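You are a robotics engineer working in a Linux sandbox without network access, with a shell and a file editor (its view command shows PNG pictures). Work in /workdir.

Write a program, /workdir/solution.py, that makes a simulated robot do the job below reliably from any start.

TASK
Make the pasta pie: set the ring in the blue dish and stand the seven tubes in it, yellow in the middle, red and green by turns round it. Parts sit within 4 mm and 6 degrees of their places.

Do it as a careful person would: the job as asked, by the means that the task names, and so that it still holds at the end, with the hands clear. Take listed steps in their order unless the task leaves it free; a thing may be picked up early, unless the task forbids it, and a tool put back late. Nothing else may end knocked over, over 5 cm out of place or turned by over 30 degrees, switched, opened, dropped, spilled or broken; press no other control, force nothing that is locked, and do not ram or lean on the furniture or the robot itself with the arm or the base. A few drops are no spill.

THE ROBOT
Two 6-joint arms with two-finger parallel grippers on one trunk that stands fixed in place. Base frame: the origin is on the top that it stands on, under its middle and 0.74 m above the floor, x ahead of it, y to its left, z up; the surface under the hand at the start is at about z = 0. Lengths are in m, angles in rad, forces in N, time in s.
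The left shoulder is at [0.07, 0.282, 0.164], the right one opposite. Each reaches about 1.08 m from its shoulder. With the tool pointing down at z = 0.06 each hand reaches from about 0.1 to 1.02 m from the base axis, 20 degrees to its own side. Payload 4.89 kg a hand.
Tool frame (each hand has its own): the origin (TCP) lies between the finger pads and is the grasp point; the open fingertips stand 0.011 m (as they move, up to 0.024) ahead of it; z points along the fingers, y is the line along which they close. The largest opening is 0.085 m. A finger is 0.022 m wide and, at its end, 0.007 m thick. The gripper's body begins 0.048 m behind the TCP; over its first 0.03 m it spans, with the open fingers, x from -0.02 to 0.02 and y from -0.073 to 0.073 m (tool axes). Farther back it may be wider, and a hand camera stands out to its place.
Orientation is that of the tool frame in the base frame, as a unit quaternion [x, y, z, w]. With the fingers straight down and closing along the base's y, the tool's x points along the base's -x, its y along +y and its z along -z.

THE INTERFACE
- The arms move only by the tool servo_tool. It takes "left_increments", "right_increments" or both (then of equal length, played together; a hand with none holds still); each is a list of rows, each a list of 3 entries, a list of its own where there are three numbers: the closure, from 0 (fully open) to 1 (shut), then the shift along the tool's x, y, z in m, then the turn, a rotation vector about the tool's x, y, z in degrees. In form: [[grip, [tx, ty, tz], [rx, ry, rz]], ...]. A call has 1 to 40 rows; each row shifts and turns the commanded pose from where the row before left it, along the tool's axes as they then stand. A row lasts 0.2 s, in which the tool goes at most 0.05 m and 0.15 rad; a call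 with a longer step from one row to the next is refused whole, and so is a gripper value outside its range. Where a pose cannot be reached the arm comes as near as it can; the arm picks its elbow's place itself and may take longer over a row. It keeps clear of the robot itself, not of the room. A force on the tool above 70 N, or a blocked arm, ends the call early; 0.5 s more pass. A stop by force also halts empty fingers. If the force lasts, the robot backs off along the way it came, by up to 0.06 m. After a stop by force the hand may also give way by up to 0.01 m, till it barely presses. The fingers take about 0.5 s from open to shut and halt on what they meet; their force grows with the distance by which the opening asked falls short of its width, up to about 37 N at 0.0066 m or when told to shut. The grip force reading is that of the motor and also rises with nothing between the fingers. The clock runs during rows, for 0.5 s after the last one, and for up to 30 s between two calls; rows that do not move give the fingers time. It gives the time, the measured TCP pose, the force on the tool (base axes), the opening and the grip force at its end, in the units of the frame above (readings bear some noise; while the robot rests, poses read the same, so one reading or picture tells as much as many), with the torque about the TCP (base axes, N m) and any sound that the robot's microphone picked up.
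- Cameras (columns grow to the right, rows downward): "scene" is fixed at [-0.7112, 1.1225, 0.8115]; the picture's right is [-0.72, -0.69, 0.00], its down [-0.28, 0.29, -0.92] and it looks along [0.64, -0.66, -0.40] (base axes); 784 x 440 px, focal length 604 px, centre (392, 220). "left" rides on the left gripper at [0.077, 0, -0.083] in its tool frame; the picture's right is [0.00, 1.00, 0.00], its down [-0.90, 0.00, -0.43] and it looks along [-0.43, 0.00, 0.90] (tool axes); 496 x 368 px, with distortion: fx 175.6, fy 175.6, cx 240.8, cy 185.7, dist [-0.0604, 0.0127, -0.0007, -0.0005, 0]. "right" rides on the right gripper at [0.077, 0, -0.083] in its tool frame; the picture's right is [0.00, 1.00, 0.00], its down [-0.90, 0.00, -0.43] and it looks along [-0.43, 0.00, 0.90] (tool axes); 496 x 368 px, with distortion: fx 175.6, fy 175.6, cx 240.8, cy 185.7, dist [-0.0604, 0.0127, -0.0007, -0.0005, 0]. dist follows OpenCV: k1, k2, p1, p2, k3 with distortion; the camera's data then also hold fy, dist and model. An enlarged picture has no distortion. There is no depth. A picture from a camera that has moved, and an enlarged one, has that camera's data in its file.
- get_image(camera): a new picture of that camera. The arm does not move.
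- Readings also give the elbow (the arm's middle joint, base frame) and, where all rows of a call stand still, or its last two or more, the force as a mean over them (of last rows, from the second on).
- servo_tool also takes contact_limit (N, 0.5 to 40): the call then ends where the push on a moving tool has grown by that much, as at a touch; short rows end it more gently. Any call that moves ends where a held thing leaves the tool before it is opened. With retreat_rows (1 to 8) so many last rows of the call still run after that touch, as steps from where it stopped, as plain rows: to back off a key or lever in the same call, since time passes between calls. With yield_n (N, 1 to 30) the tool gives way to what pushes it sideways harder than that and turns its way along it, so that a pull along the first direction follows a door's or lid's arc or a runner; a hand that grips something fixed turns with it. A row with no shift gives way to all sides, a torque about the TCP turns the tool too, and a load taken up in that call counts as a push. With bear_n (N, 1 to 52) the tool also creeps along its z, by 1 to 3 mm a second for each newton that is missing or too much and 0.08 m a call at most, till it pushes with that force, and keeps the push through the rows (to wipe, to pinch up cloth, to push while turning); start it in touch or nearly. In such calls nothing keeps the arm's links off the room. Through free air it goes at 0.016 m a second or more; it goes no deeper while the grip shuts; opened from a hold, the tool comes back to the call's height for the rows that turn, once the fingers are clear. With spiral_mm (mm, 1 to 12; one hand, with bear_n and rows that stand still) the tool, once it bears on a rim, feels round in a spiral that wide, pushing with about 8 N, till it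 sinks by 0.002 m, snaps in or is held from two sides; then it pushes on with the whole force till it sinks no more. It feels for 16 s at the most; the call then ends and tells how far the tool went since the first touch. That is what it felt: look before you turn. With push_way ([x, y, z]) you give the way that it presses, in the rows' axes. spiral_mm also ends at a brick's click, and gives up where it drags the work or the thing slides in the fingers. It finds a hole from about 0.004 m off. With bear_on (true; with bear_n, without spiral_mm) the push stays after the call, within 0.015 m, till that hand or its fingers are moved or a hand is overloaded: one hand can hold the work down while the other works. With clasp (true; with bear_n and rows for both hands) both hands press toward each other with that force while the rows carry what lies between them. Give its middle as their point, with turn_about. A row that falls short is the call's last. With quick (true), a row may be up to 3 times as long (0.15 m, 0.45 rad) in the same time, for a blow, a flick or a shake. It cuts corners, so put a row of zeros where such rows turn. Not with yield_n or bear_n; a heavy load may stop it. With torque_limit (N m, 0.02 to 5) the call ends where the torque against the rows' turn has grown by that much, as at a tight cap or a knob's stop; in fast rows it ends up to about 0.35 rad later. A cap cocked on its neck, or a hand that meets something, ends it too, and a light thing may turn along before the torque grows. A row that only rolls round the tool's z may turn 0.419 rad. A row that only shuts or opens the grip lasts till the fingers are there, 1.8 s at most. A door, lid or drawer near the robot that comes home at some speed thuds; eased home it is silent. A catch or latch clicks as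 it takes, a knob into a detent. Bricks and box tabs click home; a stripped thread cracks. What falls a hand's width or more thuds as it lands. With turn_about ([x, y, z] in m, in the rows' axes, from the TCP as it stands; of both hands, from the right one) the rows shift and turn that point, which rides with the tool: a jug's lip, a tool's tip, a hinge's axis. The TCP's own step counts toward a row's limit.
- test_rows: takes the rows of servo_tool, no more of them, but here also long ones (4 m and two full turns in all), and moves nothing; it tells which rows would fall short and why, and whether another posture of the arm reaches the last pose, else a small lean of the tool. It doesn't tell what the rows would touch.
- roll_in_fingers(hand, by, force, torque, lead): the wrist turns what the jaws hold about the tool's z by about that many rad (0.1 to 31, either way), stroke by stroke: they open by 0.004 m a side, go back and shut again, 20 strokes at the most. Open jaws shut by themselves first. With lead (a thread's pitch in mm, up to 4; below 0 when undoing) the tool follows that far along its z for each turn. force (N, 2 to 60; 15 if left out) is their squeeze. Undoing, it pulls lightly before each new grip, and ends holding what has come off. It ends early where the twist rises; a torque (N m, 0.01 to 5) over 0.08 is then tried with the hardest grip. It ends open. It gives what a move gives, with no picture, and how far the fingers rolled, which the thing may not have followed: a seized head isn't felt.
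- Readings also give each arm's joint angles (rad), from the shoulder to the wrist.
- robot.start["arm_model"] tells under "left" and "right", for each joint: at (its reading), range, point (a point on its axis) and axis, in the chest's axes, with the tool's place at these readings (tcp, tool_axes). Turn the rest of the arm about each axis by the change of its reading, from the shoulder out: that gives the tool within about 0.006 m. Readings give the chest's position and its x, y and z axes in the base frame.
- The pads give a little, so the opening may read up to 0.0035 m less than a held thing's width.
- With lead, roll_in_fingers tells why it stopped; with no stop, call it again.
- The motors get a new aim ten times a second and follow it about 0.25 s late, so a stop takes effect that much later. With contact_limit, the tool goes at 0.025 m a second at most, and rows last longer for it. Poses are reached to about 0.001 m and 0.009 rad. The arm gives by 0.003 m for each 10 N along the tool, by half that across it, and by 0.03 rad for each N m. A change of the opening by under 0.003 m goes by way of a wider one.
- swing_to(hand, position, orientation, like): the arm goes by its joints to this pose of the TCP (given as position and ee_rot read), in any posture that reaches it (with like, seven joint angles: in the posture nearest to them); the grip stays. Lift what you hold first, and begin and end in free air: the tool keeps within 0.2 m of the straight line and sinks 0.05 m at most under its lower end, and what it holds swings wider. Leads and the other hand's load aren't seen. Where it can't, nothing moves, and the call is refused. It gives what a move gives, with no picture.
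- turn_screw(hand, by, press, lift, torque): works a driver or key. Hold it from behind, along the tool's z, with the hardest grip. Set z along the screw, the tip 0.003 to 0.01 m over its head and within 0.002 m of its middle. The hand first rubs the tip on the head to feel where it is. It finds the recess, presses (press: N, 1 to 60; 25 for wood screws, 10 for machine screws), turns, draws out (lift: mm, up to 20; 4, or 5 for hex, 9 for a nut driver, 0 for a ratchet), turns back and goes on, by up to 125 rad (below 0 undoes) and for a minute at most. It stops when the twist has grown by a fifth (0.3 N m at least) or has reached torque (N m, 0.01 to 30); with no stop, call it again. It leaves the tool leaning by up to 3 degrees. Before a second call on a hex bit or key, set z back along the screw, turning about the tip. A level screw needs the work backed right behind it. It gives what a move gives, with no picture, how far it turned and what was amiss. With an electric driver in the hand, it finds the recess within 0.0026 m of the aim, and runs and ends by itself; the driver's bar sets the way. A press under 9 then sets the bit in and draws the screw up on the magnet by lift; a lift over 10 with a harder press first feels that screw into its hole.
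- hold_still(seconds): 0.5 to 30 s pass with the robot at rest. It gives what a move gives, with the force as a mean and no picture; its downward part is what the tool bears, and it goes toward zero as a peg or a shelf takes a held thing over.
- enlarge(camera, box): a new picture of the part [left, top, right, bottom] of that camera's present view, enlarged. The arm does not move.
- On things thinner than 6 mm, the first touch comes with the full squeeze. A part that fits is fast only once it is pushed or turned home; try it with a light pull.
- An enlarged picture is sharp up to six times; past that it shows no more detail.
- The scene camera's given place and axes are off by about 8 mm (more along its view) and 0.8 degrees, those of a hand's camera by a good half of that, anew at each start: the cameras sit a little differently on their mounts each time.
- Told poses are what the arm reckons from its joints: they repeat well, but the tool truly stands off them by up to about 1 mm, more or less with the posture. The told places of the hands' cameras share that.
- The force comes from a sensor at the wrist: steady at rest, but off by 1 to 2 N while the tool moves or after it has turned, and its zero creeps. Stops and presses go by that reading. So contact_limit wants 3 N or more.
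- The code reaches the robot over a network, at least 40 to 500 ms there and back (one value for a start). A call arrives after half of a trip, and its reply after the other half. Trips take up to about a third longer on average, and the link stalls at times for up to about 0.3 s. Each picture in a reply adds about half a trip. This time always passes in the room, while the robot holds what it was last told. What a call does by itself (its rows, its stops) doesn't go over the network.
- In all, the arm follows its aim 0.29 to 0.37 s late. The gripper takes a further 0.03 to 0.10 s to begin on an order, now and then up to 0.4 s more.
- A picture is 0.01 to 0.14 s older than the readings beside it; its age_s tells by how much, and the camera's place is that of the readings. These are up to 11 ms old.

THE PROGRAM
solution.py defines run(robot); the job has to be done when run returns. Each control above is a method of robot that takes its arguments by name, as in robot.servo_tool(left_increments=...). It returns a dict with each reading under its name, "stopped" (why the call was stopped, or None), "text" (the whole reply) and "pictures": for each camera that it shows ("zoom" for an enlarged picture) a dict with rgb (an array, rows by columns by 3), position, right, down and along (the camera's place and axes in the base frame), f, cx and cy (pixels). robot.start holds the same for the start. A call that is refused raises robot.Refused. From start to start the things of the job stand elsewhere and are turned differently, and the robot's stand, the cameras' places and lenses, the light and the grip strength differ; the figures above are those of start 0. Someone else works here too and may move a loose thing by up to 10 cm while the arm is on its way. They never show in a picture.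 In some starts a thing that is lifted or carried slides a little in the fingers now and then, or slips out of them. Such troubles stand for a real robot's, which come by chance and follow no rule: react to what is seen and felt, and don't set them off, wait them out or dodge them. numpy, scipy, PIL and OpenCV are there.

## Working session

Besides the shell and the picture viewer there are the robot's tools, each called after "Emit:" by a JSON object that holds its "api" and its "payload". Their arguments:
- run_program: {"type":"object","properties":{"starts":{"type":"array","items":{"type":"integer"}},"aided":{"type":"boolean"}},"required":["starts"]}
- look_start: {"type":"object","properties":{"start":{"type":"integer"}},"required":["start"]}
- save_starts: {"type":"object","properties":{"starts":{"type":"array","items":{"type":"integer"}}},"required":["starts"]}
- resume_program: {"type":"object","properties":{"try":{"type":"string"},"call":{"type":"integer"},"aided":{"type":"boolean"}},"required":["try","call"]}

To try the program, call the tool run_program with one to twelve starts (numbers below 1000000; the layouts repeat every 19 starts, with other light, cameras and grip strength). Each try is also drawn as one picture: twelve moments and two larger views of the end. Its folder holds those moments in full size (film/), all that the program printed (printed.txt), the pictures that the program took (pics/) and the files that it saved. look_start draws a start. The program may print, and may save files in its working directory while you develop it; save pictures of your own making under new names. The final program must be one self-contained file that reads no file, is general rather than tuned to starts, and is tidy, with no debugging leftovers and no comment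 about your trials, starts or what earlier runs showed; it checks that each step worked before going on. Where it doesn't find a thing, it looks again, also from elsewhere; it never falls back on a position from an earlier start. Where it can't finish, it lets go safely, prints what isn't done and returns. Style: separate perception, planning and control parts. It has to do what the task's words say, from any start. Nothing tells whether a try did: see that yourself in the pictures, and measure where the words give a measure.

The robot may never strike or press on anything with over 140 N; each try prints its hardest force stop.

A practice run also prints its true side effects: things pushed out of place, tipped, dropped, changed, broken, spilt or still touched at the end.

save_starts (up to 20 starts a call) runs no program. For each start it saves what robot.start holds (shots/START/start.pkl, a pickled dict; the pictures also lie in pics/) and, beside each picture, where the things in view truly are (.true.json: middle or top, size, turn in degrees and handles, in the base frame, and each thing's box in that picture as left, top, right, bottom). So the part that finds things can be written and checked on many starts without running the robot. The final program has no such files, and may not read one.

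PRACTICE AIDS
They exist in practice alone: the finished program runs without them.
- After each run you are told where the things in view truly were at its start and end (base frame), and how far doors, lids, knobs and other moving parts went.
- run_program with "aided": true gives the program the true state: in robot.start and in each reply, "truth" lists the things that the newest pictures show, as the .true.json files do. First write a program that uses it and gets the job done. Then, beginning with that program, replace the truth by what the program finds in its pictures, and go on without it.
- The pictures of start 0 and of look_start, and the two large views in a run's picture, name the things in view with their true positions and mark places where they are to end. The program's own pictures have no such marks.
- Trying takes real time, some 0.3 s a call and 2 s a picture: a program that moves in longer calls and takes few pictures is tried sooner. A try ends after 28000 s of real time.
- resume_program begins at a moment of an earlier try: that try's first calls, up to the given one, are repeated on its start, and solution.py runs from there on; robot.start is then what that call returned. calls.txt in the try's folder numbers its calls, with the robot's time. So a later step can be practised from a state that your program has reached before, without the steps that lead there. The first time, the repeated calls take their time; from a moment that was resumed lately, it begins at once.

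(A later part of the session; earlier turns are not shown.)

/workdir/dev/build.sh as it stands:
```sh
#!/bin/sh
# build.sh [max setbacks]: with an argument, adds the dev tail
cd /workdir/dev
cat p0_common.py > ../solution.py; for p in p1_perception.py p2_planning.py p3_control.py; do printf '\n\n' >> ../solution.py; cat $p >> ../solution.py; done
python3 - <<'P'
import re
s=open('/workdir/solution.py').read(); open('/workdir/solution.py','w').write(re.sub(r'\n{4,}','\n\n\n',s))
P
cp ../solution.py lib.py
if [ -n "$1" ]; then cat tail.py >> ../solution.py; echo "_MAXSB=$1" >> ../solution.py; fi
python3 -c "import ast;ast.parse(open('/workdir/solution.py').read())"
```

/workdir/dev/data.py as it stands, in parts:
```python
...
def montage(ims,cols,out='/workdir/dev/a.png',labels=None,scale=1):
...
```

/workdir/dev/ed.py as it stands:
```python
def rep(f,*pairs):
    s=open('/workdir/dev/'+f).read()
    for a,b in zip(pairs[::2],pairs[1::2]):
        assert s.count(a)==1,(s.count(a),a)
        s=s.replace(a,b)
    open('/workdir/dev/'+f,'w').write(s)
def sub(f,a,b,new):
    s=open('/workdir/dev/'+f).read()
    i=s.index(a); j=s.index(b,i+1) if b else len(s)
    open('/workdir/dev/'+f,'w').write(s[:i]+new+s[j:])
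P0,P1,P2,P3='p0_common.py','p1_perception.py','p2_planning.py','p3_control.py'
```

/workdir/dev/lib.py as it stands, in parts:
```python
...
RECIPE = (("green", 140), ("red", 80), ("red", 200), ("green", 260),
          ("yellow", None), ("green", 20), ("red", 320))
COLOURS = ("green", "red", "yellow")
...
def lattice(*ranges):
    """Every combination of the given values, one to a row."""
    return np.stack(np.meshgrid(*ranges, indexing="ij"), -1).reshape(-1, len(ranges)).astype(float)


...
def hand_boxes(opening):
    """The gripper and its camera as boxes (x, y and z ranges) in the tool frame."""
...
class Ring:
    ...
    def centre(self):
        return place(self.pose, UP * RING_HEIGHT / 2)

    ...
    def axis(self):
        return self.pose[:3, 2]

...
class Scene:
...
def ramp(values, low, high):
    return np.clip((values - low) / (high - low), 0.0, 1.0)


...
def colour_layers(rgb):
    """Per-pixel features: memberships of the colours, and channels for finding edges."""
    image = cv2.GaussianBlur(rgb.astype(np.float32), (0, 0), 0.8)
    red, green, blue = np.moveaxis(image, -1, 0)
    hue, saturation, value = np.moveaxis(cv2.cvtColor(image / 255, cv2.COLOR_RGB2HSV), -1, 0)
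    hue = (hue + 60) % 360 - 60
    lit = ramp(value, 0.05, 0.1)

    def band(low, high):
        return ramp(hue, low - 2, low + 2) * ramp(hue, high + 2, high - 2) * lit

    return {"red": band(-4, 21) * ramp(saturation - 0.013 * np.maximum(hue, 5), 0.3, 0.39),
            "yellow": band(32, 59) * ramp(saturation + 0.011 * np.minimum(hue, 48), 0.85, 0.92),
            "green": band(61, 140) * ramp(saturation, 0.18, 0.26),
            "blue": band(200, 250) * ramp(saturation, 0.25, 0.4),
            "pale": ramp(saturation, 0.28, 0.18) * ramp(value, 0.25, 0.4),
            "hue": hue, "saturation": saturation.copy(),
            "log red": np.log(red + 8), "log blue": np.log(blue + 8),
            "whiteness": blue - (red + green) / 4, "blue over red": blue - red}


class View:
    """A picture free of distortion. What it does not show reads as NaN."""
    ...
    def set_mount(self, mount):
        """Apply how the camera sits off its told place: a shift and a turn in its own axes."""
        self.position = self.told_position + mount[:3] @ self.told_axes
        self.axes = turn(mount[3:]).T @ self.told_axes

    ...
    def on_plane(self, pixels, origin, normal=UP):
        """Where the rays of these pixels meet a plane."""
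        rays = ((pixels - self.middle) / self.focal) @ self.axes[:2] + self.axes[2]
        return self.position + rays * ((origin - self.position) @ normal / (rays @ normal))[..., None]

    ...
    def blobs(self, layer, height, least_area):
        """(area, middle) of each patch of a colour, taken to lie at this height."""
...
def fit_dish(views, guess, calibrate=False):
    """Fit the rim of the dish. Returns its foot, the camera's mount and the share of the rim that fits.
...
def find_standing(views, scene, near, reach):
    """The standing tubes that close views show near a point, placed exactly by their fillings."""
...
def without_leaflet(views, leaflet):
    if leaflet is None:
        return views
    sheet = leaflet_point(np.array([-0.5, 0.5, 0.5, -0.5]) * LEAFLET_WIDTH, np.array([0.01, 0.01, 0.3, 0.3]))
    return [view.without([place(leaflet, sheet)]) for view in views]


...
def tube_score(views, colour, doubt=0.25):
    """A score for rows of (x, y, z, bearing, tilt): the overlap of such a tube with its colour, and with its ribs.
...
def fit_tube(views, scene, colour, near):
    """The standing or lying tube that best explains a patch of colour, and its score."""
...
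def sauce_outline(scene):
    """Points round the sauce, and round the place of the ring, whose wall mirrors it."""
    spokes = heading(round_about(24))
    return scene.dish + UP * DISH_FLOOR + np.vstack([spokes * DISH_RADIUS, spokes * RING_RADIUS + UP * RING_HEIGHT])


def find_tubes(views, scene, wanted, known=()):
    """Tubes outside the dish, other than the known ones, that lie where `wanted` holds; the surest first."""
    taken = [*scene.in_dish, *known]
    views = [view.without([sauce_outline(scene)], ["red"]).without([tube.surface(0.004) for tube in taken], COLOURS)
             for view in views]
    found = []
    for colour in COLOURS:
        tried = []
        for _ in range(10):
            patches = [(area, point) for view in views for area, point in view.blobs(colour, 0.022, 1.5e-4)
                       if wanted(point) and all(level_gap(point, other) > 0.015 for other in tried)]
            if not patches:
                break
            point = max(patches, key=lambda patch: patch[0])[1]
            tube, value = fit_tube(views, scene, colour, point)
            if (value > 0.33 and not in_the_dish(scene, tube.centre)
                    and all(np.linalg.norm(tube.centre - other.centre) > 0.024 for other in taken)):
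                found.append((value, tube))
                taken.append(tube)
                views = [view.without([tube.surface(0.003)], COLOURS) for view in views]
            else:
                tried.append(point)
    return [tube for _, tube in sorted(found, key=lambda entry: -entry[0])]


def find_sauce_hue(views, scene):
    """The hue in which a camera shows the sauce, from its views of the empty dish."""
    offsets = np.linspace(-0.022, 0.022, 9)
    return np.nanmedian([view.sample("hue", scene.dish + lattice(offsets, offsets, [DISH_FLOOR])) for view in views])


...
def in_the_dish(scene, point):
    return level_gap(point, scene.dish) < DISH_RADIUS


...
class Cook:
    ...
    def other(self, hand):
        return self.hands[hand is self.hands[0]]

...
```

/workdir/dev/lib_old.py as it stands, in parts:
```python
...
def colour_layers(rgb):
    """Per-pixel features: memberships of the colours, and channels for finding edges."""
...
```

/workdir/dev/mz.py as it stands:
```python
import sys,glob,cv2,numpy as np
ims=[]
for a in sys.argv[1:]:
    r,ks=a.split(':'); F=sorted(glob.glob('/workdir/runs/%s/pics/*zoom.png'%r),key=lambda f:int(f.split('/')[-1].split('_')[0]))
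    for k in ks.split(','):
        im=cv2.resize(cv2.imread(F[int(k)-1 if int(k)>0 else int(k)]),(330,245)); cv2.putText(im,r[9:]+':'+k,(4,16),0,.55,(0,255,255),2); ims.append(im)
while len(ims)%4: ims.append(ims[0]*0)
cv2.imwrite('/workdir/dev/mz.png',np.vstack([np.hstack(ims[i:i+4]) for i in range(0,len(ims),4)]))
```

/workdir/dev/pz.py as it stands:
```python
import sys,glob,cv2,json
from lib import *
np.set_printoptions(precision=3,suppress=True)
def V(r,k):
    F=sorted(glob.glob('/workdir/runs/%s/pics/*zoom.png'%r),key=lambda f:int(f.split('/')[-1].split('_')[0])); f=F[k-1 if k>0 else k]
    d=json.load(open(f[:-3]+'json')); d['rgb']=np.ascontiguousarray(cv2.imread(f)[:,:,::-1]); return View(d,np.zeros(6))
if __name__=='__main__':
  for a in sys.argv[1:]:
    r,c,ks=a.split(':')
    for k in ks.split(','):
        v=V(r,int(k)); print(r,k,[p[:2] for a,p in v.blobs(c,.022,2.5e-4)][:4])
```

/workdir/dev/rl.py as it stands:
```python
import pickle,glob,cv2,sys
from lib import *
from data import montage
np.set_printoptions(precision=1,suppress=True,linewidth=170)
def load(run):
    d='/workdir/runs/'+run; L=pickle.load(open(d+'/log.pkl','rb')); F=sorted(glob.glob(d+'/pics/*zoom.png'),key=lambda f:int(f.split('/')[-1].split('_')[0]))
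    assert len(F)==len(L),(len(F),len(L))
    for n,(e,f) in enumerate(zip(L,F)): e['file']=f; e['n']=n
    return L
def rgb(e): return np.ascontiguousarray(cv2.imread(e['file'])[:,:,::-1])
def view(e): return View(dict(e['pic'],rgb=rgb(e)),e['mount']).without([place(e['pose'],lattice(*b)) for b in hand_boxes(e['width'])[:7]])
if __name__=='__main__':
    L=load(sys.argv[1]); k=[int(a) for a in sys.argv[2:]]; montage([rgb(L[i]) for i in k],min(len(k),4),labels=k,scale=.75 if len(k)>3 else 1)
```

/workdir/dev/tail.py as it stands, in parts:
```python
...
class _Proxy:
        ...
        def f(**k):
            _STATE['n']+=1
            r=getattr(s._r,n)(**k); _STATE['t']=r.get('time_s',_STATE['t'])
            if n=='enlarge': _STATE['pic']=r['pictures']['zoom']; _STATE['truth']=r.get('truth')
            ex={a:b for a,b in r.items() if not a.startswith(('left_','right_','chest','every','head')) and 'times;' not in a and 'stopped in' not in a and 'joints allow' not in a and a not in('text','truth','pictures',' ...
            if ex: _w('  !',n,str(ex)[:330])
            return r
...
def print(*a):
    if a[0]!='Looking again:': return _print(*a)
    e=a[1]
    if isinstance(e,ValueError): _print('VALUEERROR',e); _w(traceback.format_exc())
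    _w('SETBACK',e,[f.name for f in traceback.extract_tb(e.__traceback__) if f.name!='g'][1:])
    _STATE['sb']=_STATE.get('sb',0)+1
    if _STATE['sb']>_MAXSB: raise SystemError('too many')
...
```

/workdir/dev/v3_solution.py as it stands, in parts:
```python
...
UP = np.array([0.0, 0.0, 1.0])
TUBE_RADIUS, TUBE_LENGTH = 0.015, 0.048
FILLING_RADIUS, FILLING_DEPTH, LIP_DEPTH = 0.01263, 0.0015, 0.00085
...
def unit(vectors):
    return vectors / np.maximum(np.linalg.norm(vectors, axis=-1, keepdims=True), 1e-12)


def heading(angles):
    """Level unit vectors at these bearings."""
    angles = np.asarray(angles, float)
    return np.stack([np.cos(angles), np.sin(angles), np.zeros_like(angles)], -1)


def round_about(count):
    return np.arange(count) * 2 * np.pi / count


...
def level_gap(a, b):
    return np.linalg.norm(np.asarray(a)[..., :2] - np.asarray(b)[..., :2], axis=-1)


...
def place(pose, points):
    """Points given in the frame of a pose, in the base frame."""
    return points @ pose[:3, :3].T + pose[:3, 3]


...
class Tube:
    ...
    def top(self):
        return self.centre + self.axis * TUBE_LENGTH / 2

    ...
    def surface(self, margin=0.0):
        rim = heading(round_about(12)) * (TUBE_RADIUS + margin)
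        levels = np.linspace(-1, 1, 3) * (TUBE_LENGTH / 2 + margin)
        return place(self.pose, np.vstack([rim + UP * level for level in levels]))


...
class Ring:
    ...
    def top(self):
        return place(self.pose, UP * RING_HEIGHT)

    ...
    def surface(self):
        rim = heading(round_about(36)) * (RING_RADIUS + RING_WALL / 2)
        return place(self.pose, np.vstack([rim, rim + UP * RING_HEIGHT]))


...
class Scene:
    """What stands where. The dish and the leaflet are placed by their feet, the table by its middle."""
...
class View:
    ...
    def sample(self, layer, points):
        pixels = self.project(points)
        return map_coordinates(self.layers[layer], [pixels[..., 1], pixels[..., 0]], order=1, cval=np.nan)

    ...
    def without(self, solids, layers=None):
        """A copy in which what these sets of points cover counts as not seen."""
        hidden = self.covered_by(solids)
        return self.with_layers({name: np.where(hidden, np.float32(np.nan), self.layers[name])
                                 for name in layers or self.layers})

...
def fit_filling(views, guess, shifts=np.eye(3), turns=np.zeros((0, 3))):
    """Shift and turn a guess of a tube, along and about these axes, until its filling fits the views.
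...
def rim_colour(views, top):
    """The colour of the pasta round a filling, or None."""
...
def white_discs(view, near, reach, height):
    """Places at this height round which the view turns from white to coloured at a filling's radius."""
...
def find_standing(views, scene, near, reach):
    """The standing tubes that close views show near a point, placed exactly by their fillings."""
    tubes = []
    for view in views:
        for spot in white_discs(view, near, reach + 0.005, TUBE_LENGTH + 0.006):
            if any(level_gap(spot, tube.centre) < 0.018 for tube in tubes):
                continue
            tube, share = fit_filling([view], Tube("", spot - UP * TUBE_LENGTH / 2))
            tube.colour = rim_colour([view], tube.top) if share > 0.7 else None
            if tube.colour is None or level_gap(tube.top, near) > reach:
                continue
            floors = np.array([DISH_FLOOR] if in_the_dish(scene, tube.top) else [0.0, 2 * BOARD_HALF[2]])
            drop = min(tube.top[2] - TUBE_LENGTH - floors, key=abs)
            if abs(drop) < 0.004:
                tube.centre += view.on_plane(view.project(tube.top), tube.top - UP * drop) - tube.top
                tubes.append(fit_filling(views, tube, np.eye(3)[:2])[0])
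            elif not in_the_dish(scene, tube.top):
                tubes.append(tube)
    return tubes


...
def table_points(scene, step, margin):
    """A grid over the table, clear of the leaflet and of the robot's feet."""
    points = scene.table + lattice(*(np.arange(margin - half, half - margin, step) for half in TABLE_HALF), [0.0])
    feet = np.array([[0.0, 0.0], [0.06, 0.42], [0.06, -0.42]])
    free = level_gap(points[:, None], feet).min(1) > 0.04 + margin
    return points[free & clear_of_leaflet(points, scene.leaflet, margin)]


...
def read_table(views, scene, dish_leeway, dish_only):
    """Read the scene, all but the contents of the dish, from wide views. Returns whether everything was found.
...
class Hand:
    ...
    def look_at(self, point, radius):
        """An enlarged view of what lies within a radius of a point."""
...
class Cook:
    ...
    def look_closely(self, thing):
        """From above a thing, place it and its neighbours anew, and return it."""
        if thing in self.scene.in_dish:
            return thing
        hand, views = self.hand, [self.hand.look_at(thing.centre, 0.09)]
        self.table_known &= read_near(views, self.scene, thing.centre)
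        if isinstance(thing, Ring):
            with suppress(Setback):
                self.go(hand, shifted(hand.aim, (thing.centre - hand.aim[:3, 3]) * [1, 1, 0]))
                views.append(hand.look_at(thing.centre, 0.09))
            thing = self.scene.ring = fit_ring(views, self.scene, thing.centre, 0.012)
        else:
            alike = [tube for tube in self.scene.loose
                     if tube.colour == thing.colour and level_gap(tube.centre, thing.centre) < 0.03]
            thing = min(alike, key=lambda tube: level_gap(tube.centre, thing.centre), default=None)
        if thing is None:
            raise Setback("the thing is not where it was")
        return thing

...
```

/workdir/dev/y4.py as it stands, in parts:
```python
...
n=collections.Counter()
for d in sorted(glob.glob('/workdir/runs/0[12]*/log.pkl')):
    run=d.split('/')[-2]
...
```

```bash
cd /workdir/dev; ./build.sh; python3 mz.py 029_start301:-7,-6,-5,-4,-3,-2,-1 028_start301:54,57,58,59,60; cat > y3.py <<'P'
from pz import *
r='029_start301'
sc=Scene(dish=np.array([.305,-.039,0])); c=np.array([.208,.121,.024])
for k in range(-7,0):
    v=V(r,k)
    for spot in list(white_discs(v,c,.11,TUBE_LENGTH+.006)):
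        t,s=fit_filling([v],Tube('',spot-UP*.024)); 
        rim=t.top+heading(round_about(36))*(TUBE_RADIUS+FILLING_RADIUS)/2
        print(k,v.focal,t.centre,round(s,2),rim_colour([v],t.top),np.median(v.sample('hue',rim)),np.median(v.sample('saturation',rim)),np.exp(v.sample('log blue',t.top[None]))-8, np.exp(v.layers['log red']).mean())
P
python3 y3.py
```

```text
-7 360.7 [0.202 0.108 0.041] 0.81 red 32.41372 0.3278065 [253.835] 127.1862
-6 551.1 [0.205 0.114 0.023] 1.0 yellow 50.151108 0.373807 [254.422] 121.042336
-5 742.1 [0.205 0.113 0.024] 1.0 yellow 49.832703 0.39923483 [253.847] 116.726036
-4 959.2 [0.205 0.113 0.024] 1.0 yellow 51.107956 0.4080518 [254.85] 117.73916
-3 1193.1 [0.205 0.113 0.024] 1.0 yellow 52.418472 0.4122588 [254.835] 123.795044
-2 1524.6 [0.205 0.113 0.023] 1.0 yellow 46.900085 0.46580112 [234.855] 119.2606
-1 1846.2 [0.205 0.113 0.023] 1.0 yellow 46.645065 0.4686022 [236.803] 136.59343
```

View /workdir/dev/mz.png

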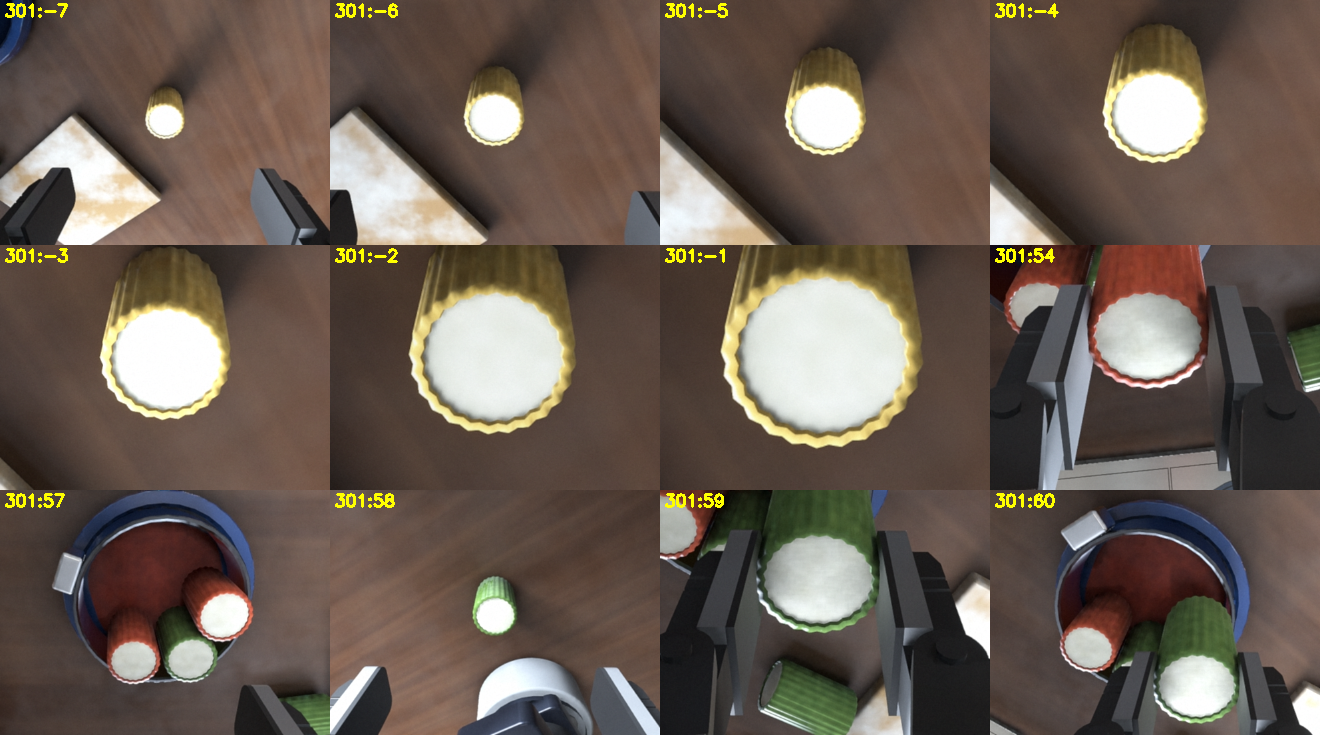

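```bash
cd /workdir/dev; cat > y5.py <<'P'
# survey groups with truth: cache scene (leaflet, dish, table, boards) and true tubes
from rl import *
import itertools
from multiprocessing import Pool
def groups(L,tag='survey'):
    return [list(g) for k,g in itertools.groupby(L,key=lambda e:e['tag']) if k==tag]
def tubes_of(g):
    T={}
    for e in g:
        for t in e['truth'] or []:
            if 'tube' in t['name']: T[tuple(np.round(t['centre'],2))]=t
    out=[]
    for t in T.values():
        if all(np.linalg.norm(np.subtract(t['centre'],o['centre']))>.015 for o in out): out.append(t)
    return out
def one(d):
    run=d.split('/')[-2]; L=load(run)
    G=[g for g in groups(L) if g[0].get('truth') and all(e['mount'].any() for e in g)]
    if not G: return None
    g=G[0][:8]; V=[view(e) for e in g]; sc=Scene()
    read_table(V,sc,0,False)
    return dict(run=run,g=g,scene=sc,true=tubes_of(g))
if __name__=='__main__':
    seen=set(); D=[]
    for d in sorted(glob.glob('/workdir/runs/0[12]*/log.pkl'))[::-1]:
        s=d.split('start')[1].split('/')[0]
        if s not in seen: seen.add(s); D.append(d)
    R=[r for r in Pool(2).map(one,D) if r]
    pickle.dump(R,open('surveys.pkl','wb')); print(len(R),[(r['run'],len(r['scene'].loose),len(r['true'])) for r in R if len(r['scene'].loose)!=7 or len(r['true'])!=7])
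P
time OMP_NUM_THREADS=1 python3 y5.py
cat > y6.py <<'P'
from rl import *
from pz import V as PV
R=pickle.load(open('surveys.pkl','rb')); rng=np.random.default_rng(0)
S={k:[] for k in ('yellow','red','board','table','y301','b301')}
def samp(v,X):
    val=np.exp(v.sample('log red',X))-8
    a=np.c_[v.sample('hue',X),v.sample('saturation',X),val/255]; return list(a[~np.isnan(a).any(1)])
def side(v,t):
    s=unit(v.position-t.centre)
    if abs(s@t.axis)>.95: return np.zeros((0,3))
    ac=unit(np.cross(t.axis,s)); fr=np.cross(ac,t.axis); a=rng.uniform(-.7,.7,(10,1))
    return t.centre+.015*(np.cos(a)*fr+np.sin(a)*ac)+rng.uniform(-.014,.014,(10,1))*t.axis
for r in R:
    sc=r['scene']
    for e in r['g']:
        v=view(e)
        for t in sc.loose:
            if t.colour in S: S[t.colour]+=samp(v,side(v,t))
        v=v.without([t.surface(.006) for t in sc.loose],['hue'])
        for b in sc.boards: S['board']+=samp(v,place(b,rng.uniform(-.06,.06,(60,3))*[1,1,0]+UP*.005))
        X=table_points(sc,.07,.1); X=X[np.min([level_gap(X,p) for p in [sc.dish,sc.ring.centre]+[b[:3,3] for b in sc.boards]],axis=0)>.11]
        S['table']+=samp(v,X)
for k in range(-16,-4):
    v=PV('028_start301',k)
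    for _ in range(4): S['y301']+=samp(v,side(v,Tube('y',np.array([.206,.117,.024]))))
    S['b301']+=samp(v,np.array([.346,.162,.01])+rng.uniform(-.05,.05,(300,3))*[1,1,0])
cols=dict(table=(120,120,120),board=(0,150,255),b301=(0,255,200),red=(255,0,0),yellow=(255,255,0),y301=(255,0,255))
ims=[]
for lo,hi in ((0,.5),(.5,.7),(.7,.85),(.85,.93),(.93,.98),(.98,1.1)):
    A=np.zeros((400,450,3),np.uint8)
    for h in range(0,80,10): cv2.line(A,(h*6,0),(h*6,400),(50,50,50))
    for s in range(8): cv2.line(A,(0,s*50),(450,s*50),(50,50,50))
    for k,c in cols.items():
        for h,s,vv in S[k]:
            if lo<=vv<hi: cv2.circle(A,(int(h*6),int(400-500*s)),1 if k[0] in 'yr' else 0,c,-1)
    cv2.polylines(A,[np.array([[h*6,400-500*s] for h,s in ((32,.8),(32,.885-.352),(48,.357),(59,.357),(59,.8))],np.int32)],False,(255,255,255))
    ims.append(A)
montage(ims,3,labels=['<.5','<.7','<.85','<.93','<.98','1'])
P
python3 y6.py
```

```text
59 []
real	1m26.872s
user	2m33.053s
sys	0m3.331s
```

View /workdir/dev/a.png

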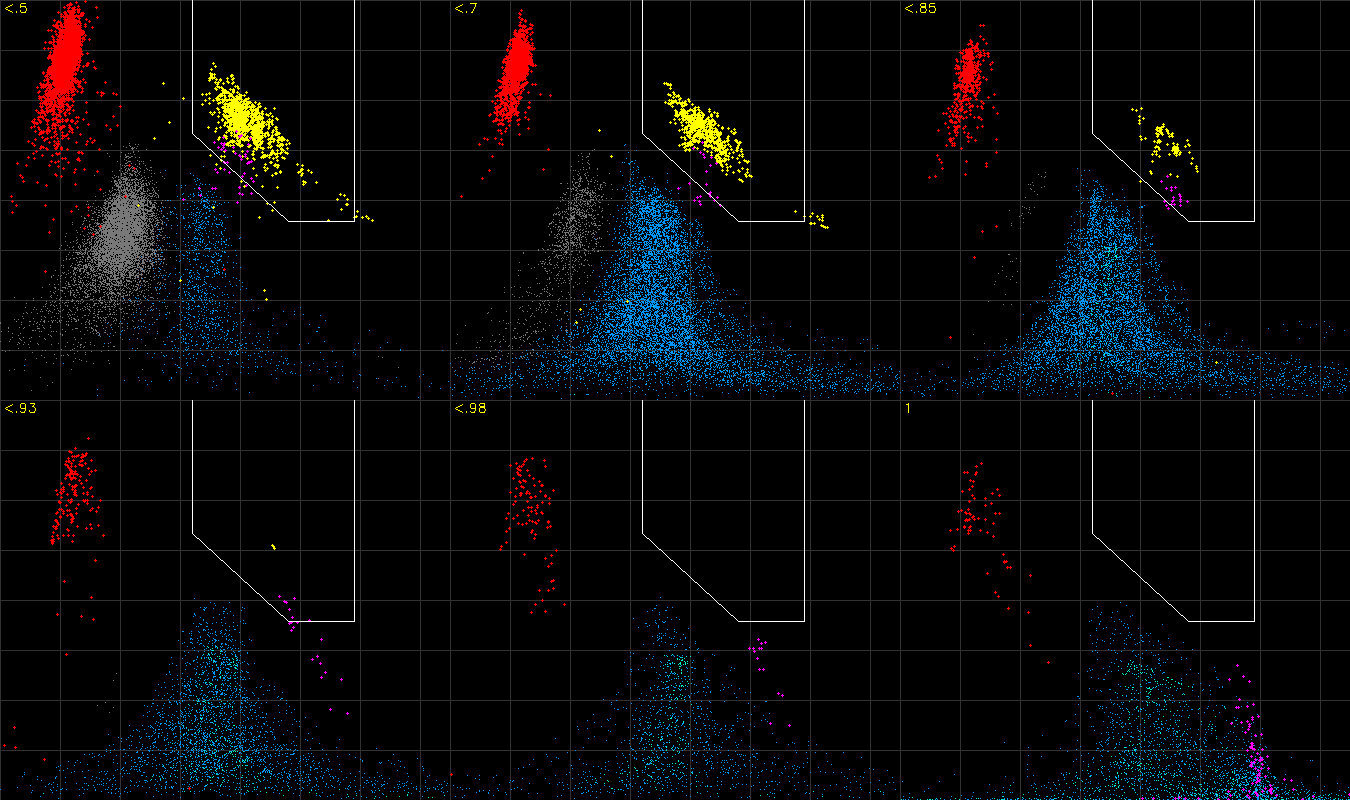

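```bash
cd /workdir/dev; cp lib.py lib_old.py; python3 - <<'P'
from ed import *
rep(P1,'''    lit = ramp(value, 0.05, 0.1)
''','''    lit, glare = ramp(value, 0.05, 0.1), ramp(value, 0.75, 0.9)
    yellowness = saturation + 0.011 * np.minimum(hue, 48 + 12 * glare) + 0.06 * glare  # glare makes it a pale lemon
''','''band(32, 59) * ramp(saturation + 0.011 * np.minimum(hue, 48), 0.85, 0.92),''','''band(32, 59 + 3 * glare) * ramp(yellowness, 0.85, 0.92),''',
'''def find_tubes(views, scene, wanted, known=()):''','''def find_tubes(views, scene, wanted, known=(), least=0.33):''',
'''if (value > 0.33 and not''','''if (value > least and not''')
P
./build.sh; cat > y7.py <<'P'
# true and false tube scores in surveys, old and new colour test, with extra gain
import sys,importlib,pickle,cv2,numpy as np
import lib,lib_old
from multiprocessing import Pool
from rl import rgb
R=pickle.load(open('surveys.pkl','rb'))
def bright(im,g):
    if g==1: return im
    x=im/255.*g; return (255*np.where(x<.75,x,.75+.25*np.tanh((x-.75)/.25))).round().astype(np.uint8)
def one(a):
    i,name,g=a; M=sys.modules[name]; r=R[i]; sc=r['scene']
    V=[M.View(dict(e['pic'],rgb=bright(rgb(e),g)),e['mount']).without([M.place(e['pose'],M.lattice(*b)) for b in M.hand_boxes(e['width'])[:7]]) for e in r['g']]
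    V=M.without_leaflet(V,sc.leaflet); out=[]; f=M.fit_tube
    def ft(*a):
        t,s=f(*a)
        if t is not None and not M.in_the_dish(sc,t.centre):
            k=min(sc.loose,key=lambda o:np.linalg.norm(o.centre-t.centre)); d=np.linalg.norm(k.centre-t.centre)
            out.append((t.colour,'ok' if d<.008 and k.colour==t.colour and k.upright==t.upright else 'near' if d<.024 else 'false',round(s,2),r['run']))
        return t,s
    M.fit_tube=ft; M.find_tubes(V,sc,lambda p:(np.abs(p-sc.table)[:2]<M.TABLE_HALF+.02).all()); M.fit_tube=f
    return out
if __name__=='__main__':
    P=Pool(2)
    for name,g in eval(sys.argv[1]):
        O=sum(P.map(one,[(i,name,g) for i in range(len(R))]),[])
        for c in lib.COLOURS:
            ok=sorted(s for k,w,s,_ in O if k==c and w=='ok')
            print(name,g,c,len(ok),ok[:5],'near',sorted(s for k,w,s,_ in O if k==c and w=='near')[-5:],'false',sorted(s for k,w,s,_ in O if k==c and w=='false')[-8:])
P
time OMP_NUM_THREADS=1 python3 y7.py "[('lib_old',1),('lib',1),('lib_old',2.2),('lib',2.2),('lib',1.4)]"
cat > y8.py <<'P'
from pz import *
import pz
r='028_start301'; d=np.array([.305,-.039,0])
mr=fit_dish([V(r,k) for k in range(9,15)],d,True); ml=fit_dish([V(r,k) for k in range(15,21)],d,True); print(mr,ml)
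def W(k):
    v=V(r,k); v.set_mount((ml if v.told_position[1]>0 else mr)[1]); return v
sc=Scene(dish=d)
for n in (4,8,12,16): print(n,fit_tube([W(k) for k in range(-16,-16+n)],sc,'yellow',np.array([.2,.11,.022])))
P
python3 y8.py; sed -i 's/^from lib import/from lib_old import/' pz.py; python3 y8.py | tail -4;  sed -i 's/^from lib_old import/from lib import/' pz.py
```

```text
lib_old 1 green 177 [0.54, 0.54, 0.55, 0.58, 0.59] near [0.22] false []
lib_old 1 red 177 [0.37, 0.38, 0.41, 0.41, 0.43] near [] false []
lib_old 1 yellow 59 [0.41, 0.42, 0.43, 0.43, 0.45] near [] false []
lib 1 green 177 [0.54, 0.54, 0.55, 0.58, 0.59] near [0.22] false []
lib 1 red 177 [0.37, 0.38, 0.41, 0.41, 0.43] near [] false []
lib 1 yellow 59 [0.41, 0.42, 0.43, 0.43, 0.46] near [] false [0.08, 0.08, 0.08]
lib_old 2.2 green 177 [0.25, 0.32, 0.32, 0.39, 0.42] near [] false []
lib_old 2.2 red 183 [0.11, 0.13, 0.15, 0.17, 0.18] near [0.09, 0.14, 0.15, 0.15, 0.34] false [0.07, 0.08, 0.12, 0.12, 0.17, 0.18, 0.31, 0.34]
lib_old 2.2 yellow 59 [0.19, 0.27, 0.28, 0.3, 0.35] near [0.27, 0.38, 0.51, 0.51, 0.73] false []
lib 2.2 green 177 [0.25, 0.32, 0.32, 0.39, 0.42] near [] false []
lib 2.2 red 183 [0.11, 0.13, 0.15, 0.17, 0.18] near [0.09, 0.14, 0.15, 0.15, 0.34] false [0.07, 0.08, 0.12, 0.12, 0.17, 0.18, 0.31, 0.34]
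lib 2.2 yellow 59 [0.47, 0.48, 0.49, 0.5, 0.52] near [0.12, 0.12, 0.17, 0.22, 0.24] false [0.12, 0.14, 0.14, 0.14, 0.14, 0.23, 0.32, 0.34]
lib 1.4 green 177 [0.5, 0.52, 0.54, 0.55, 0.57] near [0.22] false []
lib 1.4 red 176 [0.26, 0.28, 0.3, 0.32, 0.34] near [0.25, 0.31] false []
lib 1.4 yellow 59 [0.42, 0.43, 0.46, 0.47, 0.48] near [0.18, 0.19] false [0.09, 0.1, 0.1, 0.11, 0.11, 0.13, 0.13, 0.33]
(array([ 0.304, -0.039,  0.   ]), array([ 0.002,  0.006,  0.003, -0.004, -0.002,  0.   ]), np.float64(0.9833333333333333)) (array([ 0.306, -0.039,  0.   ]), array([-0.   ,  0.002, -0.003,  0.004,  0.004,  0.009]), np.float64(0.9666666666666667))
4 (Tube(colour='yellow', centre=array([0.206, 0.124, 0.024]), axis=array([0., 0., 1.])), 0.3176174892419126)
8 (Tube(colour='yellow', centre=array([0.207, 0.124, 0.024]), axis=array([0., 0., 1.])), 0.3690628747987649)
12 (Tube(colour='yellow', centre=array([0.208, 0.122, 0.024]), axis=array([0., 0., 1.])), 0.35681248333310644)
16 (Tube(colour='yellow', centre=array([0.208, 0.122, 0.024]), axis=array([0., 0., 1.])), 0.35681248333310644)
4 (Tube(colour='yellow', centre=array([0.192, 0.102, 0.025]), axis=array([0.936, 0.351, 0.   ])), 0.2689974368687703)
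8 (Tube(colour='yellow', centre=array([0.208, 0.123, 0.024]), axis=array([0., 0., 1.])), 0.25453622241897744)
12 (Tube(colour='yellow', centre=array([0.208, 0.122, 0.024]), axis=array([0., 0., 1.])), 0.24398828764707148)
16 (Tube(colour='yellow', centre=array([0.208, 0.122, 0.024]), axis=array([0., 0., 1.])), 0.24398828764707148)
real	3m9.540s
user	5m36.524s
sys	0m13.197s
```

```bash
cd /workdir/dev; python3 - <<'P'
from ed import *
sub(P1,'def find_tubes(','def find_sauce_hue','''def too_few(tubes, colour):
    return sum(tube.colour == colour for tube in tubes) < sum(wanted == colour for wanted, _ in RECIPE)


def find_tubes(views, scene, wanted, known=()):
    """Tubes outside the dish, other than the known ones, that lie where `wanted` holds; the surest first.

    A faint likeness, as in glare or deep shade, will do for a colour of which there are too few tubes without it.
    """
    taken = [*scene.in_dish, *known]
    views = [view.without([sauce_outline(scene)], ["red"]).without([tube.surface(0.004) for tube in taken], COLOURS)
             for view in views]
    found = []
    for faint, colour in itertools.product((False, True), COLOURS):
        tried = []
        for _ in range(10):
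            patches = [(area, point) for view in views for area, point in view.blobs(colour, 0.022, 1.5e-4)
                       if wanted(point) and all(level_gap(point, other) > 0.015 for other in tried)]
            if not patches or faint and not too_few(taken, colour):
                break
            point = max(patches, key=lambda patch: patch[0])[1]
            tube, value = fit_tube(views, scene, colour, point)
            if (value > (0.17 if faint else 0.33) and not in_the_dish(scene, tube.centre)
                    and all(np.linalg.norm(tube.centre - other.centre) > 0.024 for other in taken)):
                found.append((value, tube))
                taken.append(tube)
                views = [view.without([tube.surface(0.003)], COLOURS) for view in views]
            else:
                tried.append(point)
    return [tube for _, tube in sorted(found, key=lambda entry: -entry[0])]


''')
P
./build.sh; cat > y9.py <<'P'
# close looks: off-floor fits, faint fits
from rl import *
import lib,copy
from multiprocessing import Pool
from y7 import bright
R=pickle.load(open('surveys.pkl','rb'))
def one(i):
    r=R[i]; L=load(r['run']); out=[]
    for e in L:
        if e['tag']!='look_closely' or not e['truth']: continue
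        v=view(e); near=v.on_plane(np.array([248.,184.]),UP*.024); T=[t for t in e['truth'] if 'tube' in t['name']]
        sc=copy.copy(r['scene']); sc.in_dish=[]; sc.loose=[]
        if in_the_dish(sc,near): continue
        def err(t):
            if not T: return 99,None
            k=min(T,key=lambda k:np.linalg.norm(k['centre']-t.centre)); return round(np.linalg.norm(k['centre']-t.centre)*1000),k['tilt'],k['centre'][2]
        V=without_leaflet([v],sc.leaflet)
        S=find_standing(V,sc,near,.105); sc.in_dish=[Tube('',np.array(t['centre'])) for t in T if in_the_dish(sc,t['centre'])]
        S=[t for t in S if not in_the_dish(sc,t.centre)]
        for t in S:
            off=min(abs(t.centre[2]-.024),abs(t.centre[2]-.034))>.001
            out.append(('off' if off else 'stand',r['run'],e['n'],t.colour,err(t),round(level_gap(t.centre,near)*1000),round(t.centre[2]*1000)))
        for t in find_tubes(V,sc,lambda p:level_gap(p,near)<.075,S):
            s=tube_score(V,t.colour)(np.array([[*t.centre,np.arctan2(t.axis[1],t.axis[0]),np.arccos(t.axis[2])]]))[0]
            out.append(('faint' if s<.33 else 'blob',r['run'],e['n'],t.colour,err(t),round(level_gap(t.centre,near)*1000),round(s,2)))
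    return out
if __name__=='__main__':
    O=sum(Pool(2).map(one,range(len(R))),[])
    for k in ('stand','blob'): E=[o[4][0] for o in O if o[0]==k]; print(k,len(E),np.percentile(E,[50,90,99,100]))
    for o in O:
        if o[0] in('off','faint') or o[4][0]>8: print(o)
P
time OMP_NUM_THREADS=1 python3 y9.py
```

```text
stand 555 [1. 1. 2. 2.]
blob 115 [ 1.   3.   6.6 54. ]
('blob', '027_start212', 58, 'yellow', (54, 0, 0.034), 50, np.float64(0.44))
('faint', '017_start62', 155, 'red', (10, 90, 0.015), 31, np.float64(0.3))
('off', '013_start19', 45, 'yellow', (6, 0, 0.034), 77, 30)
real	0m38.818s
user	1m9.526s
sys	0m4.553s
```

```bash
cd /workdir/dev; cat > y10.py <<'P'
from rl import *
import lib_old
ims=[]
for run,n in (('027_start212',58),('017_start62',155)):
    e=load(run)[n]; ims+=[rgb(e),(np.nan_to_num(view(e).layers['yellow'])*255).astype(np.uint8),(lib_old.colour_layers(rgb(e))['yellow']*255).astype(np.uint8)]
    print([(t['name'][:6],t['centre']) for t in e['truth']])
montage(ims,3,scale=.8)
P
python3 y10.py
```

```text
[('baking', [0.253, -0.095, 0.025]), ('filled', [0.26, -0.341, 0.024]), ('filled', [0.254, 0.086, 0.034]), ('filled', [0.28, -0.074, 0.032]), ('filled', [0.2, -0.225, 0.034]), ('filled', [0.137, -0.098, 0.024]), ('filled', [0.264, -0.215, 0.024]), ('filled', [0.179, -0.331, 0.034]), ('floure', [0.275, 0.108, 0.005]), ('iron p', [0.255, -0.089, 0.009]), ('leafle', [0.522, -0.084, 0.133]), ('floure', [0.143, -0.282, 0.005])]
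[('baking', [0.353, -0.093, 0.025]), ('filled', [0.352, -0.089, 0.032]), ('filled', [0.38, -0.104, 0.032]), ('filled', [0.328, -0.072, 0.032]), ('filled', [0.355, -0.056, 0.032]), ('filled', [0.381, -0.073, 0.032]), ('filled', [0.575, 0.181, 0.015]), ('filled', [0.355, -0.118, 0.06]), ('floure', [0.371, 0.105, 0.005]), ('leafle', [0.621, -0.161, 0.133]), ('iron p', [0.355, -0.089, 0.009])]
```

View /workdir/dev/a.png

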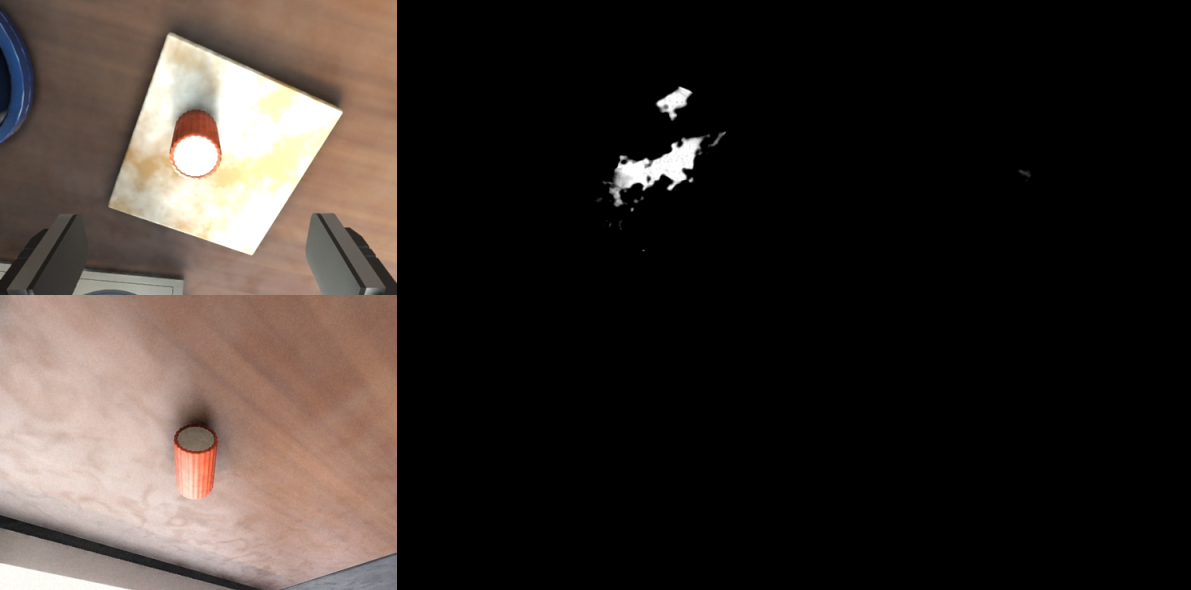

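```bash
cd /workdir/dev; python3 - <<'P'
from ed import *
rep(P1,'''    lit, glare = ramp(value, 0.05, 0.1), ramp(value, 0.75, 0.9)
    yellowness = saturation + 0.011 * np.minimum(hue, 48 + 12 * glare) + 0.06 * glare  # glare makes it a pale lemon
''','''    lit = ramp(value, 0.05, 0.1)
    glare = ramp(value, 0.75, 0.88) * ramp(value, 1.0, 0.98)  # it pales yellow; at full value the boards look alike
    yellowness = saturation + 0.011 * np.minimum(hue, 48 + 12 * glare) + 0.06 * glare
''','''band(32, 59 + 3 * glare)''','''band(32, 59)''',
'''                tubes.append(fit_filling(views, tube, np.eye(3)[:2])[0])
            elif not in_the_dish(scene, tube.top):
                tubes.append(tube)
''','''                tubes.append(fit_filling(views, tube, np.eye(3)[:2])[0])
''')
P
./build.sh; python3 y8.py | tail -4; OMP_NUM_THREADS=1 python3 y9.py; OMP_NUM_THREADS=1 python3 y7.py "[('lib',1),('lib',2.2),('lib',1.4)]" | grep yellow
```

```text
4 (Tube(colour='yellow', centre=array([0.206, 0.124, 0.024]), axis=array([0., 0., 1.])), 0.30179996234753187)
8 (Tube(colour='yellow', centre=array([0.207, 0.124, 0.024]), axis=array([0., 0., 1.])), 0.34761637954045943)
12 (Tube(colour='yellow', centre=array([0.208, 0.121, 0.024]), axis=array([0., 0., 1.])), 0.3422679136552227)
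16 (Tube(colour='yellow', centre=array([0.208, 0.121, 0.024]), axis=array([0., 0., 1.])), 0.3422679136552227)
stand 555 [1. 1. 2. 2.]
blob 114 [1.  2.7 3.9 7. ]
('faint', '017_start62', 155, 'red', (10, 90, 0.015), 31, np.float64(0.3))
lib 1 yellow 59 [0.41, 0.42, 0.43, 0.43, 0.46] near [] false []
lib 2.2 yellow 62 [0.32, 0.32, 0.33, 0.33, 0.33] near [0.26, 0.37, 0.43, 0.5, 0.76] false [0.06, 0.11, 0.11, 0.12]
lib 1.4 yellow 59 [0.41, 0.43, 0.46, 0.48, 0.49] near [0.18, 0.18, 0.3] false [0.09, 0.1, 0.1, 0.11, 0.13, 0.14, 0.18, 0.29]
```

```bash
cd /workdir/dev; python3 - <<'P'
from ed import *
rep(P3,'''        hand, views = self.hand, [self.hand.look_at(thing.centre, 0.09)]
''','''        radii = (0.09,) if isinstance(thing, Ring) else (0.045, 0.09)  # in glare, only a tight view shows a tube's lip
        hand, views = self.hand, [self.hand.look_at(thing.centre, radius) for radius in radii]
''')
P
./build.sh; awk 'length>120' ../solution.py
./build.sh 12
```

```text
(no output)
```

Emit:
{"api": "run_program", "payload": {"starts": [301,303], "aided": true}}

```text
start 301: the program ran to its end; ended at 757 s after 430 calls; force stops 0; side effects: none; picture: runs/030_start301/film.png
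truly, at the start (base frame, m): baking ring middle [0.425, 0.347, 0.017], turned -171.0 degrees; filled pasta tube middle [0.458, -0.323, 0.015], turned 98.0 degrees; filled pasta tube middle [0.189, 0.178, 0.024], turned 76.0 degrees; filled pasta tube middle [0.404, 0.071, 0.015], turned 9.0 degrees; filled pasta tube middle [0.305, -0.187, 0.034], turned 63.0 degrees; filled pasta tube middle [0.43, -0.176, 0.015], turned 100.0 degrees; leaflet middle [0.569, -0.03, 0.133], turned -91.0 degrees; floured board middle [0.34, -0.238, 0.005], turned -74.0 degrees; iron pie dish middle [0.305, -0.039, 0.009], turned -90.0 degrees; floured board middle [0.346, 0.162, 0.005], turned -80.0 degrees
truly, at the end (base frame, m): baking ring middle [0.304, -0.046, 0.025], turned -109.0 degrees; filled pasta tube middle [0.305, -0.04, 0.032], turned 34.0 degrees; filled pasta tube middle [0.306, -0.008, 0.032], turned 2.0 degrees; filled pasta tube middle [0.305, -0.069, 0.032], turned -14.0 degrees; filled pasta tube middle [0.332, -0.056, 0.032], turned 53.0 degrees; filled pasta tube middle [0.279, -0.024, 0.032], turned 30.0 degrees; filled pasta tube middle [0.279, -0.054, 0.032], turned 28.0 degrees; filled pasta tube middle [0.332, -0.024, 0.032], turned 34.0 degrees; floured board middle [0.34, -0.238, 0.005], turned -74.0 degrees; floured board middle [0.346, 0.162, 0.005], turned -80.0 degrees; leaflet middle [0.569, -0.03, 0.133], turned -91.0 degrees
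The pasta pie is made.
setbacks 1

start 303: the program ran to its end; ended at 897 s after 477 calls; force stops 0; side effects: none; picture: runs/030_start303/film.png
truly, at the start (base frame, m): baking ring middle [0.261, 0.346, 0.017], turned -45.0 degrees; filled pasta tube middle [0.478, -0.201, 0.015], turned -92.0 degrees; filled pasta tube middle [0.235, 0.092, 0.024], turned -32.0 degrees; filled pasta tube middle [0.428, 0.102, 0.034], turned -94.0 degrees; filled pasta tube middle [0.333, -0.16, 0.034], turned -94.0 degrees; filled pasta tube middle [0.351, 0.081, 0.034], turned -67.0 degrees; filled pasta tube middle [0.403, -0.165, 0.034], turned -94.0 degrees; filled pasta tube middle [0.227, -0.202, 0.024], turned 44.0 degrees; leaflet middle [0.604, -0.06, 0.133], turned -88.0 degrees; floured board middle [0.365, -0.194, 0.005], turned -94.0 degrees; iron pie dish middle [0.355, -0.039, 0.009], turned -90.0 degrees; floured board middle [0.395, 0.136, 0.005], turned -94.0 degrees
truly, at the end (base frame, m): baking ring middle [0.353, -0.045, 0.025], turned -109.0 degrees; filled pasta tube middle [0.354, -0.04, 0.032], turned -17.0 degrees; filled pasta tube middle [0.327, -0.055, 0.032], turned -52.0 degrees; filled pasta tube middle [0.355, -0.071, 0.032], turned -116.0 degrees; filled pasta tube middle [0.382, -0.054, 0.032], turned -104.0 degrees; filled pasta tube middle [0.326, -0.025, 0.032], turned -67.0 degrees; filled pasta tube middle [0.354, -0.009, 0.032], turned -89.0 degrees; filled pasta tube middle [0.38, -0.023, 0.032], turned 64.0 degrees; floured board middle [0.365, -0.194, 0.005], turned -94.0 degrees; floured board middle [0.395, 0.136, 0.005], turned -94.0 degrees; leaflet middle [0.604, -0.06, 0.133], turned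 -88.0 degrees; iron pie dish middle [0.355, -0.039, 0.009], turned -90.0 degrees
The pasta pie is made.
setbacks 3
```

```bash
cd /workdir/dev; ./build.sh; for r in 030_start301 030_start303; do echo == $r; grep -B4 SETBACK ../runs/$r/trace.txt | cut -c1-210; done
```

```text
== 030_start301
 364  653.9 feel_to left [557.2 365.7  85.6] 0.0050 6 -> 0.0002 at[557.3 365.3  85.8] w49.9 F[0.2, 0.5, -0.4] 
 365  656.7 feel_to left [557.2 365.7  60.6] 0.0030 5 -> 0.0005 at[557.4 365.4  61.1] w49.9 F[0.4, -0.1, 0.3] 
 366  659.0 set_opening left 0.0220 -> None at[557.4 365.3  61.3] w29.7 F[0.3, -0.3, 3.0] 
 367  661.7   ! servo_tool {'stopped': 'stopped in row 5 (left hand): the held thing left the tool; the commanded pose is now the measured one'}
 367  661.7 SETBACK the fingers do not hold what they should ['next_step', 'add_tube', 'stand_in_pie', 'take', 'check_hold']
== 030_start303
 116  194.3 set_opening left 0.0500 -> None at[428.4 102.  135.4] w50.1 F[-0.2, -1.4, 0.3] 
 117  197.2 feel_to left [427.9 101.7  95.6] 0.0050 6 -> 0.0008 at[428.5 102.   96.4] w50.1 F[0.2, 0.5, 0.5] 
 118  200.3 feel_to left [427.9 101.7  70.6] 0.0030 5 -> 0.0004 at[428.6 101.9  71. ] w50.1 F[-0.2, -0.5, 0.1] 
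 119  201.9 set_opening left 0.0220 -> None at[428.6 101.9  71. ] w22.1 F[-0.9, 0.0, -0.4] 
 119  201.9 SETBACK the fingers do not hold what they should ['next_step', 'add_tube', 'stand_in_pie', 'take', 'check_hold']
--
 295  540.1 way_into table[353.2 -35.    0. ] dish[354.9 -39.3   0. ] leaf[510.1 -58.6   0. ] ring[354.1 -39.5   8. ] b-109.0 t[0. 0.] boards2
        loose [r[235.5  92.5  24. ] t0.0, g[402.8 172.9  34. ] t0.0]
        in [g[326.5 -25.3  32. ] t0.0, r[353.8  -9.6  32. ] t0.0, g[380.6 -23.2  32. ] t0.0, r[381.9 -54.1  32. ] t0.0] [354.5 -39.4  32. ] -> [[351.8 -44.3  32. ], [354.5 -39.8  32. ], [354.5 -40.   32. ]]  
 297  543.2   ! servo_tool {'stopped': 'stopped in row 10 (right hand): the held thing left the tool; the commanded pose is now the measured one'}
 297  543.2 SETBACK stopped in row 10 (right hand): the held thing left the tool; the commanded pose is now the measured one ['next_step', 'add_tube', 'stand_in_pie', 'approach', 'move']
--
 336  616.0 feel_to right [ 457.7 -233.5   54.8] 0.0050 6 -> 0.0001 at[ 458.  -232.6   54.9] w50.4 F[-0.9, -1.2, -1.1] 
 337  619.0 feel_to right [ 457.7 -233.5   29.8] 0.0030 5 -> 0.0001 at[ 458.4 -232.8   29.9] w50.4 F[2.1, 0.8, 0.6] 
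 338  620.6 set_opening right 0.0220 -> None at[ 458.4 -232.8   30.1] w30.0 F[1.6, 0.5, 3.0] 
 341  634.6   ! servo_tool {'stopped': 'stopped in row 29 (right hand): the held thing left the tool; the commanded pose is now the measured one', 'heard': 'thud'}
 341  634.6 SETBACK stopped in row 29 (right hand): the held thing left the tool; the commanded pose is now the measured one ['next_step', 'add_tube', 'stand_in_pie', 'set_down', 'approach', 'move']
```

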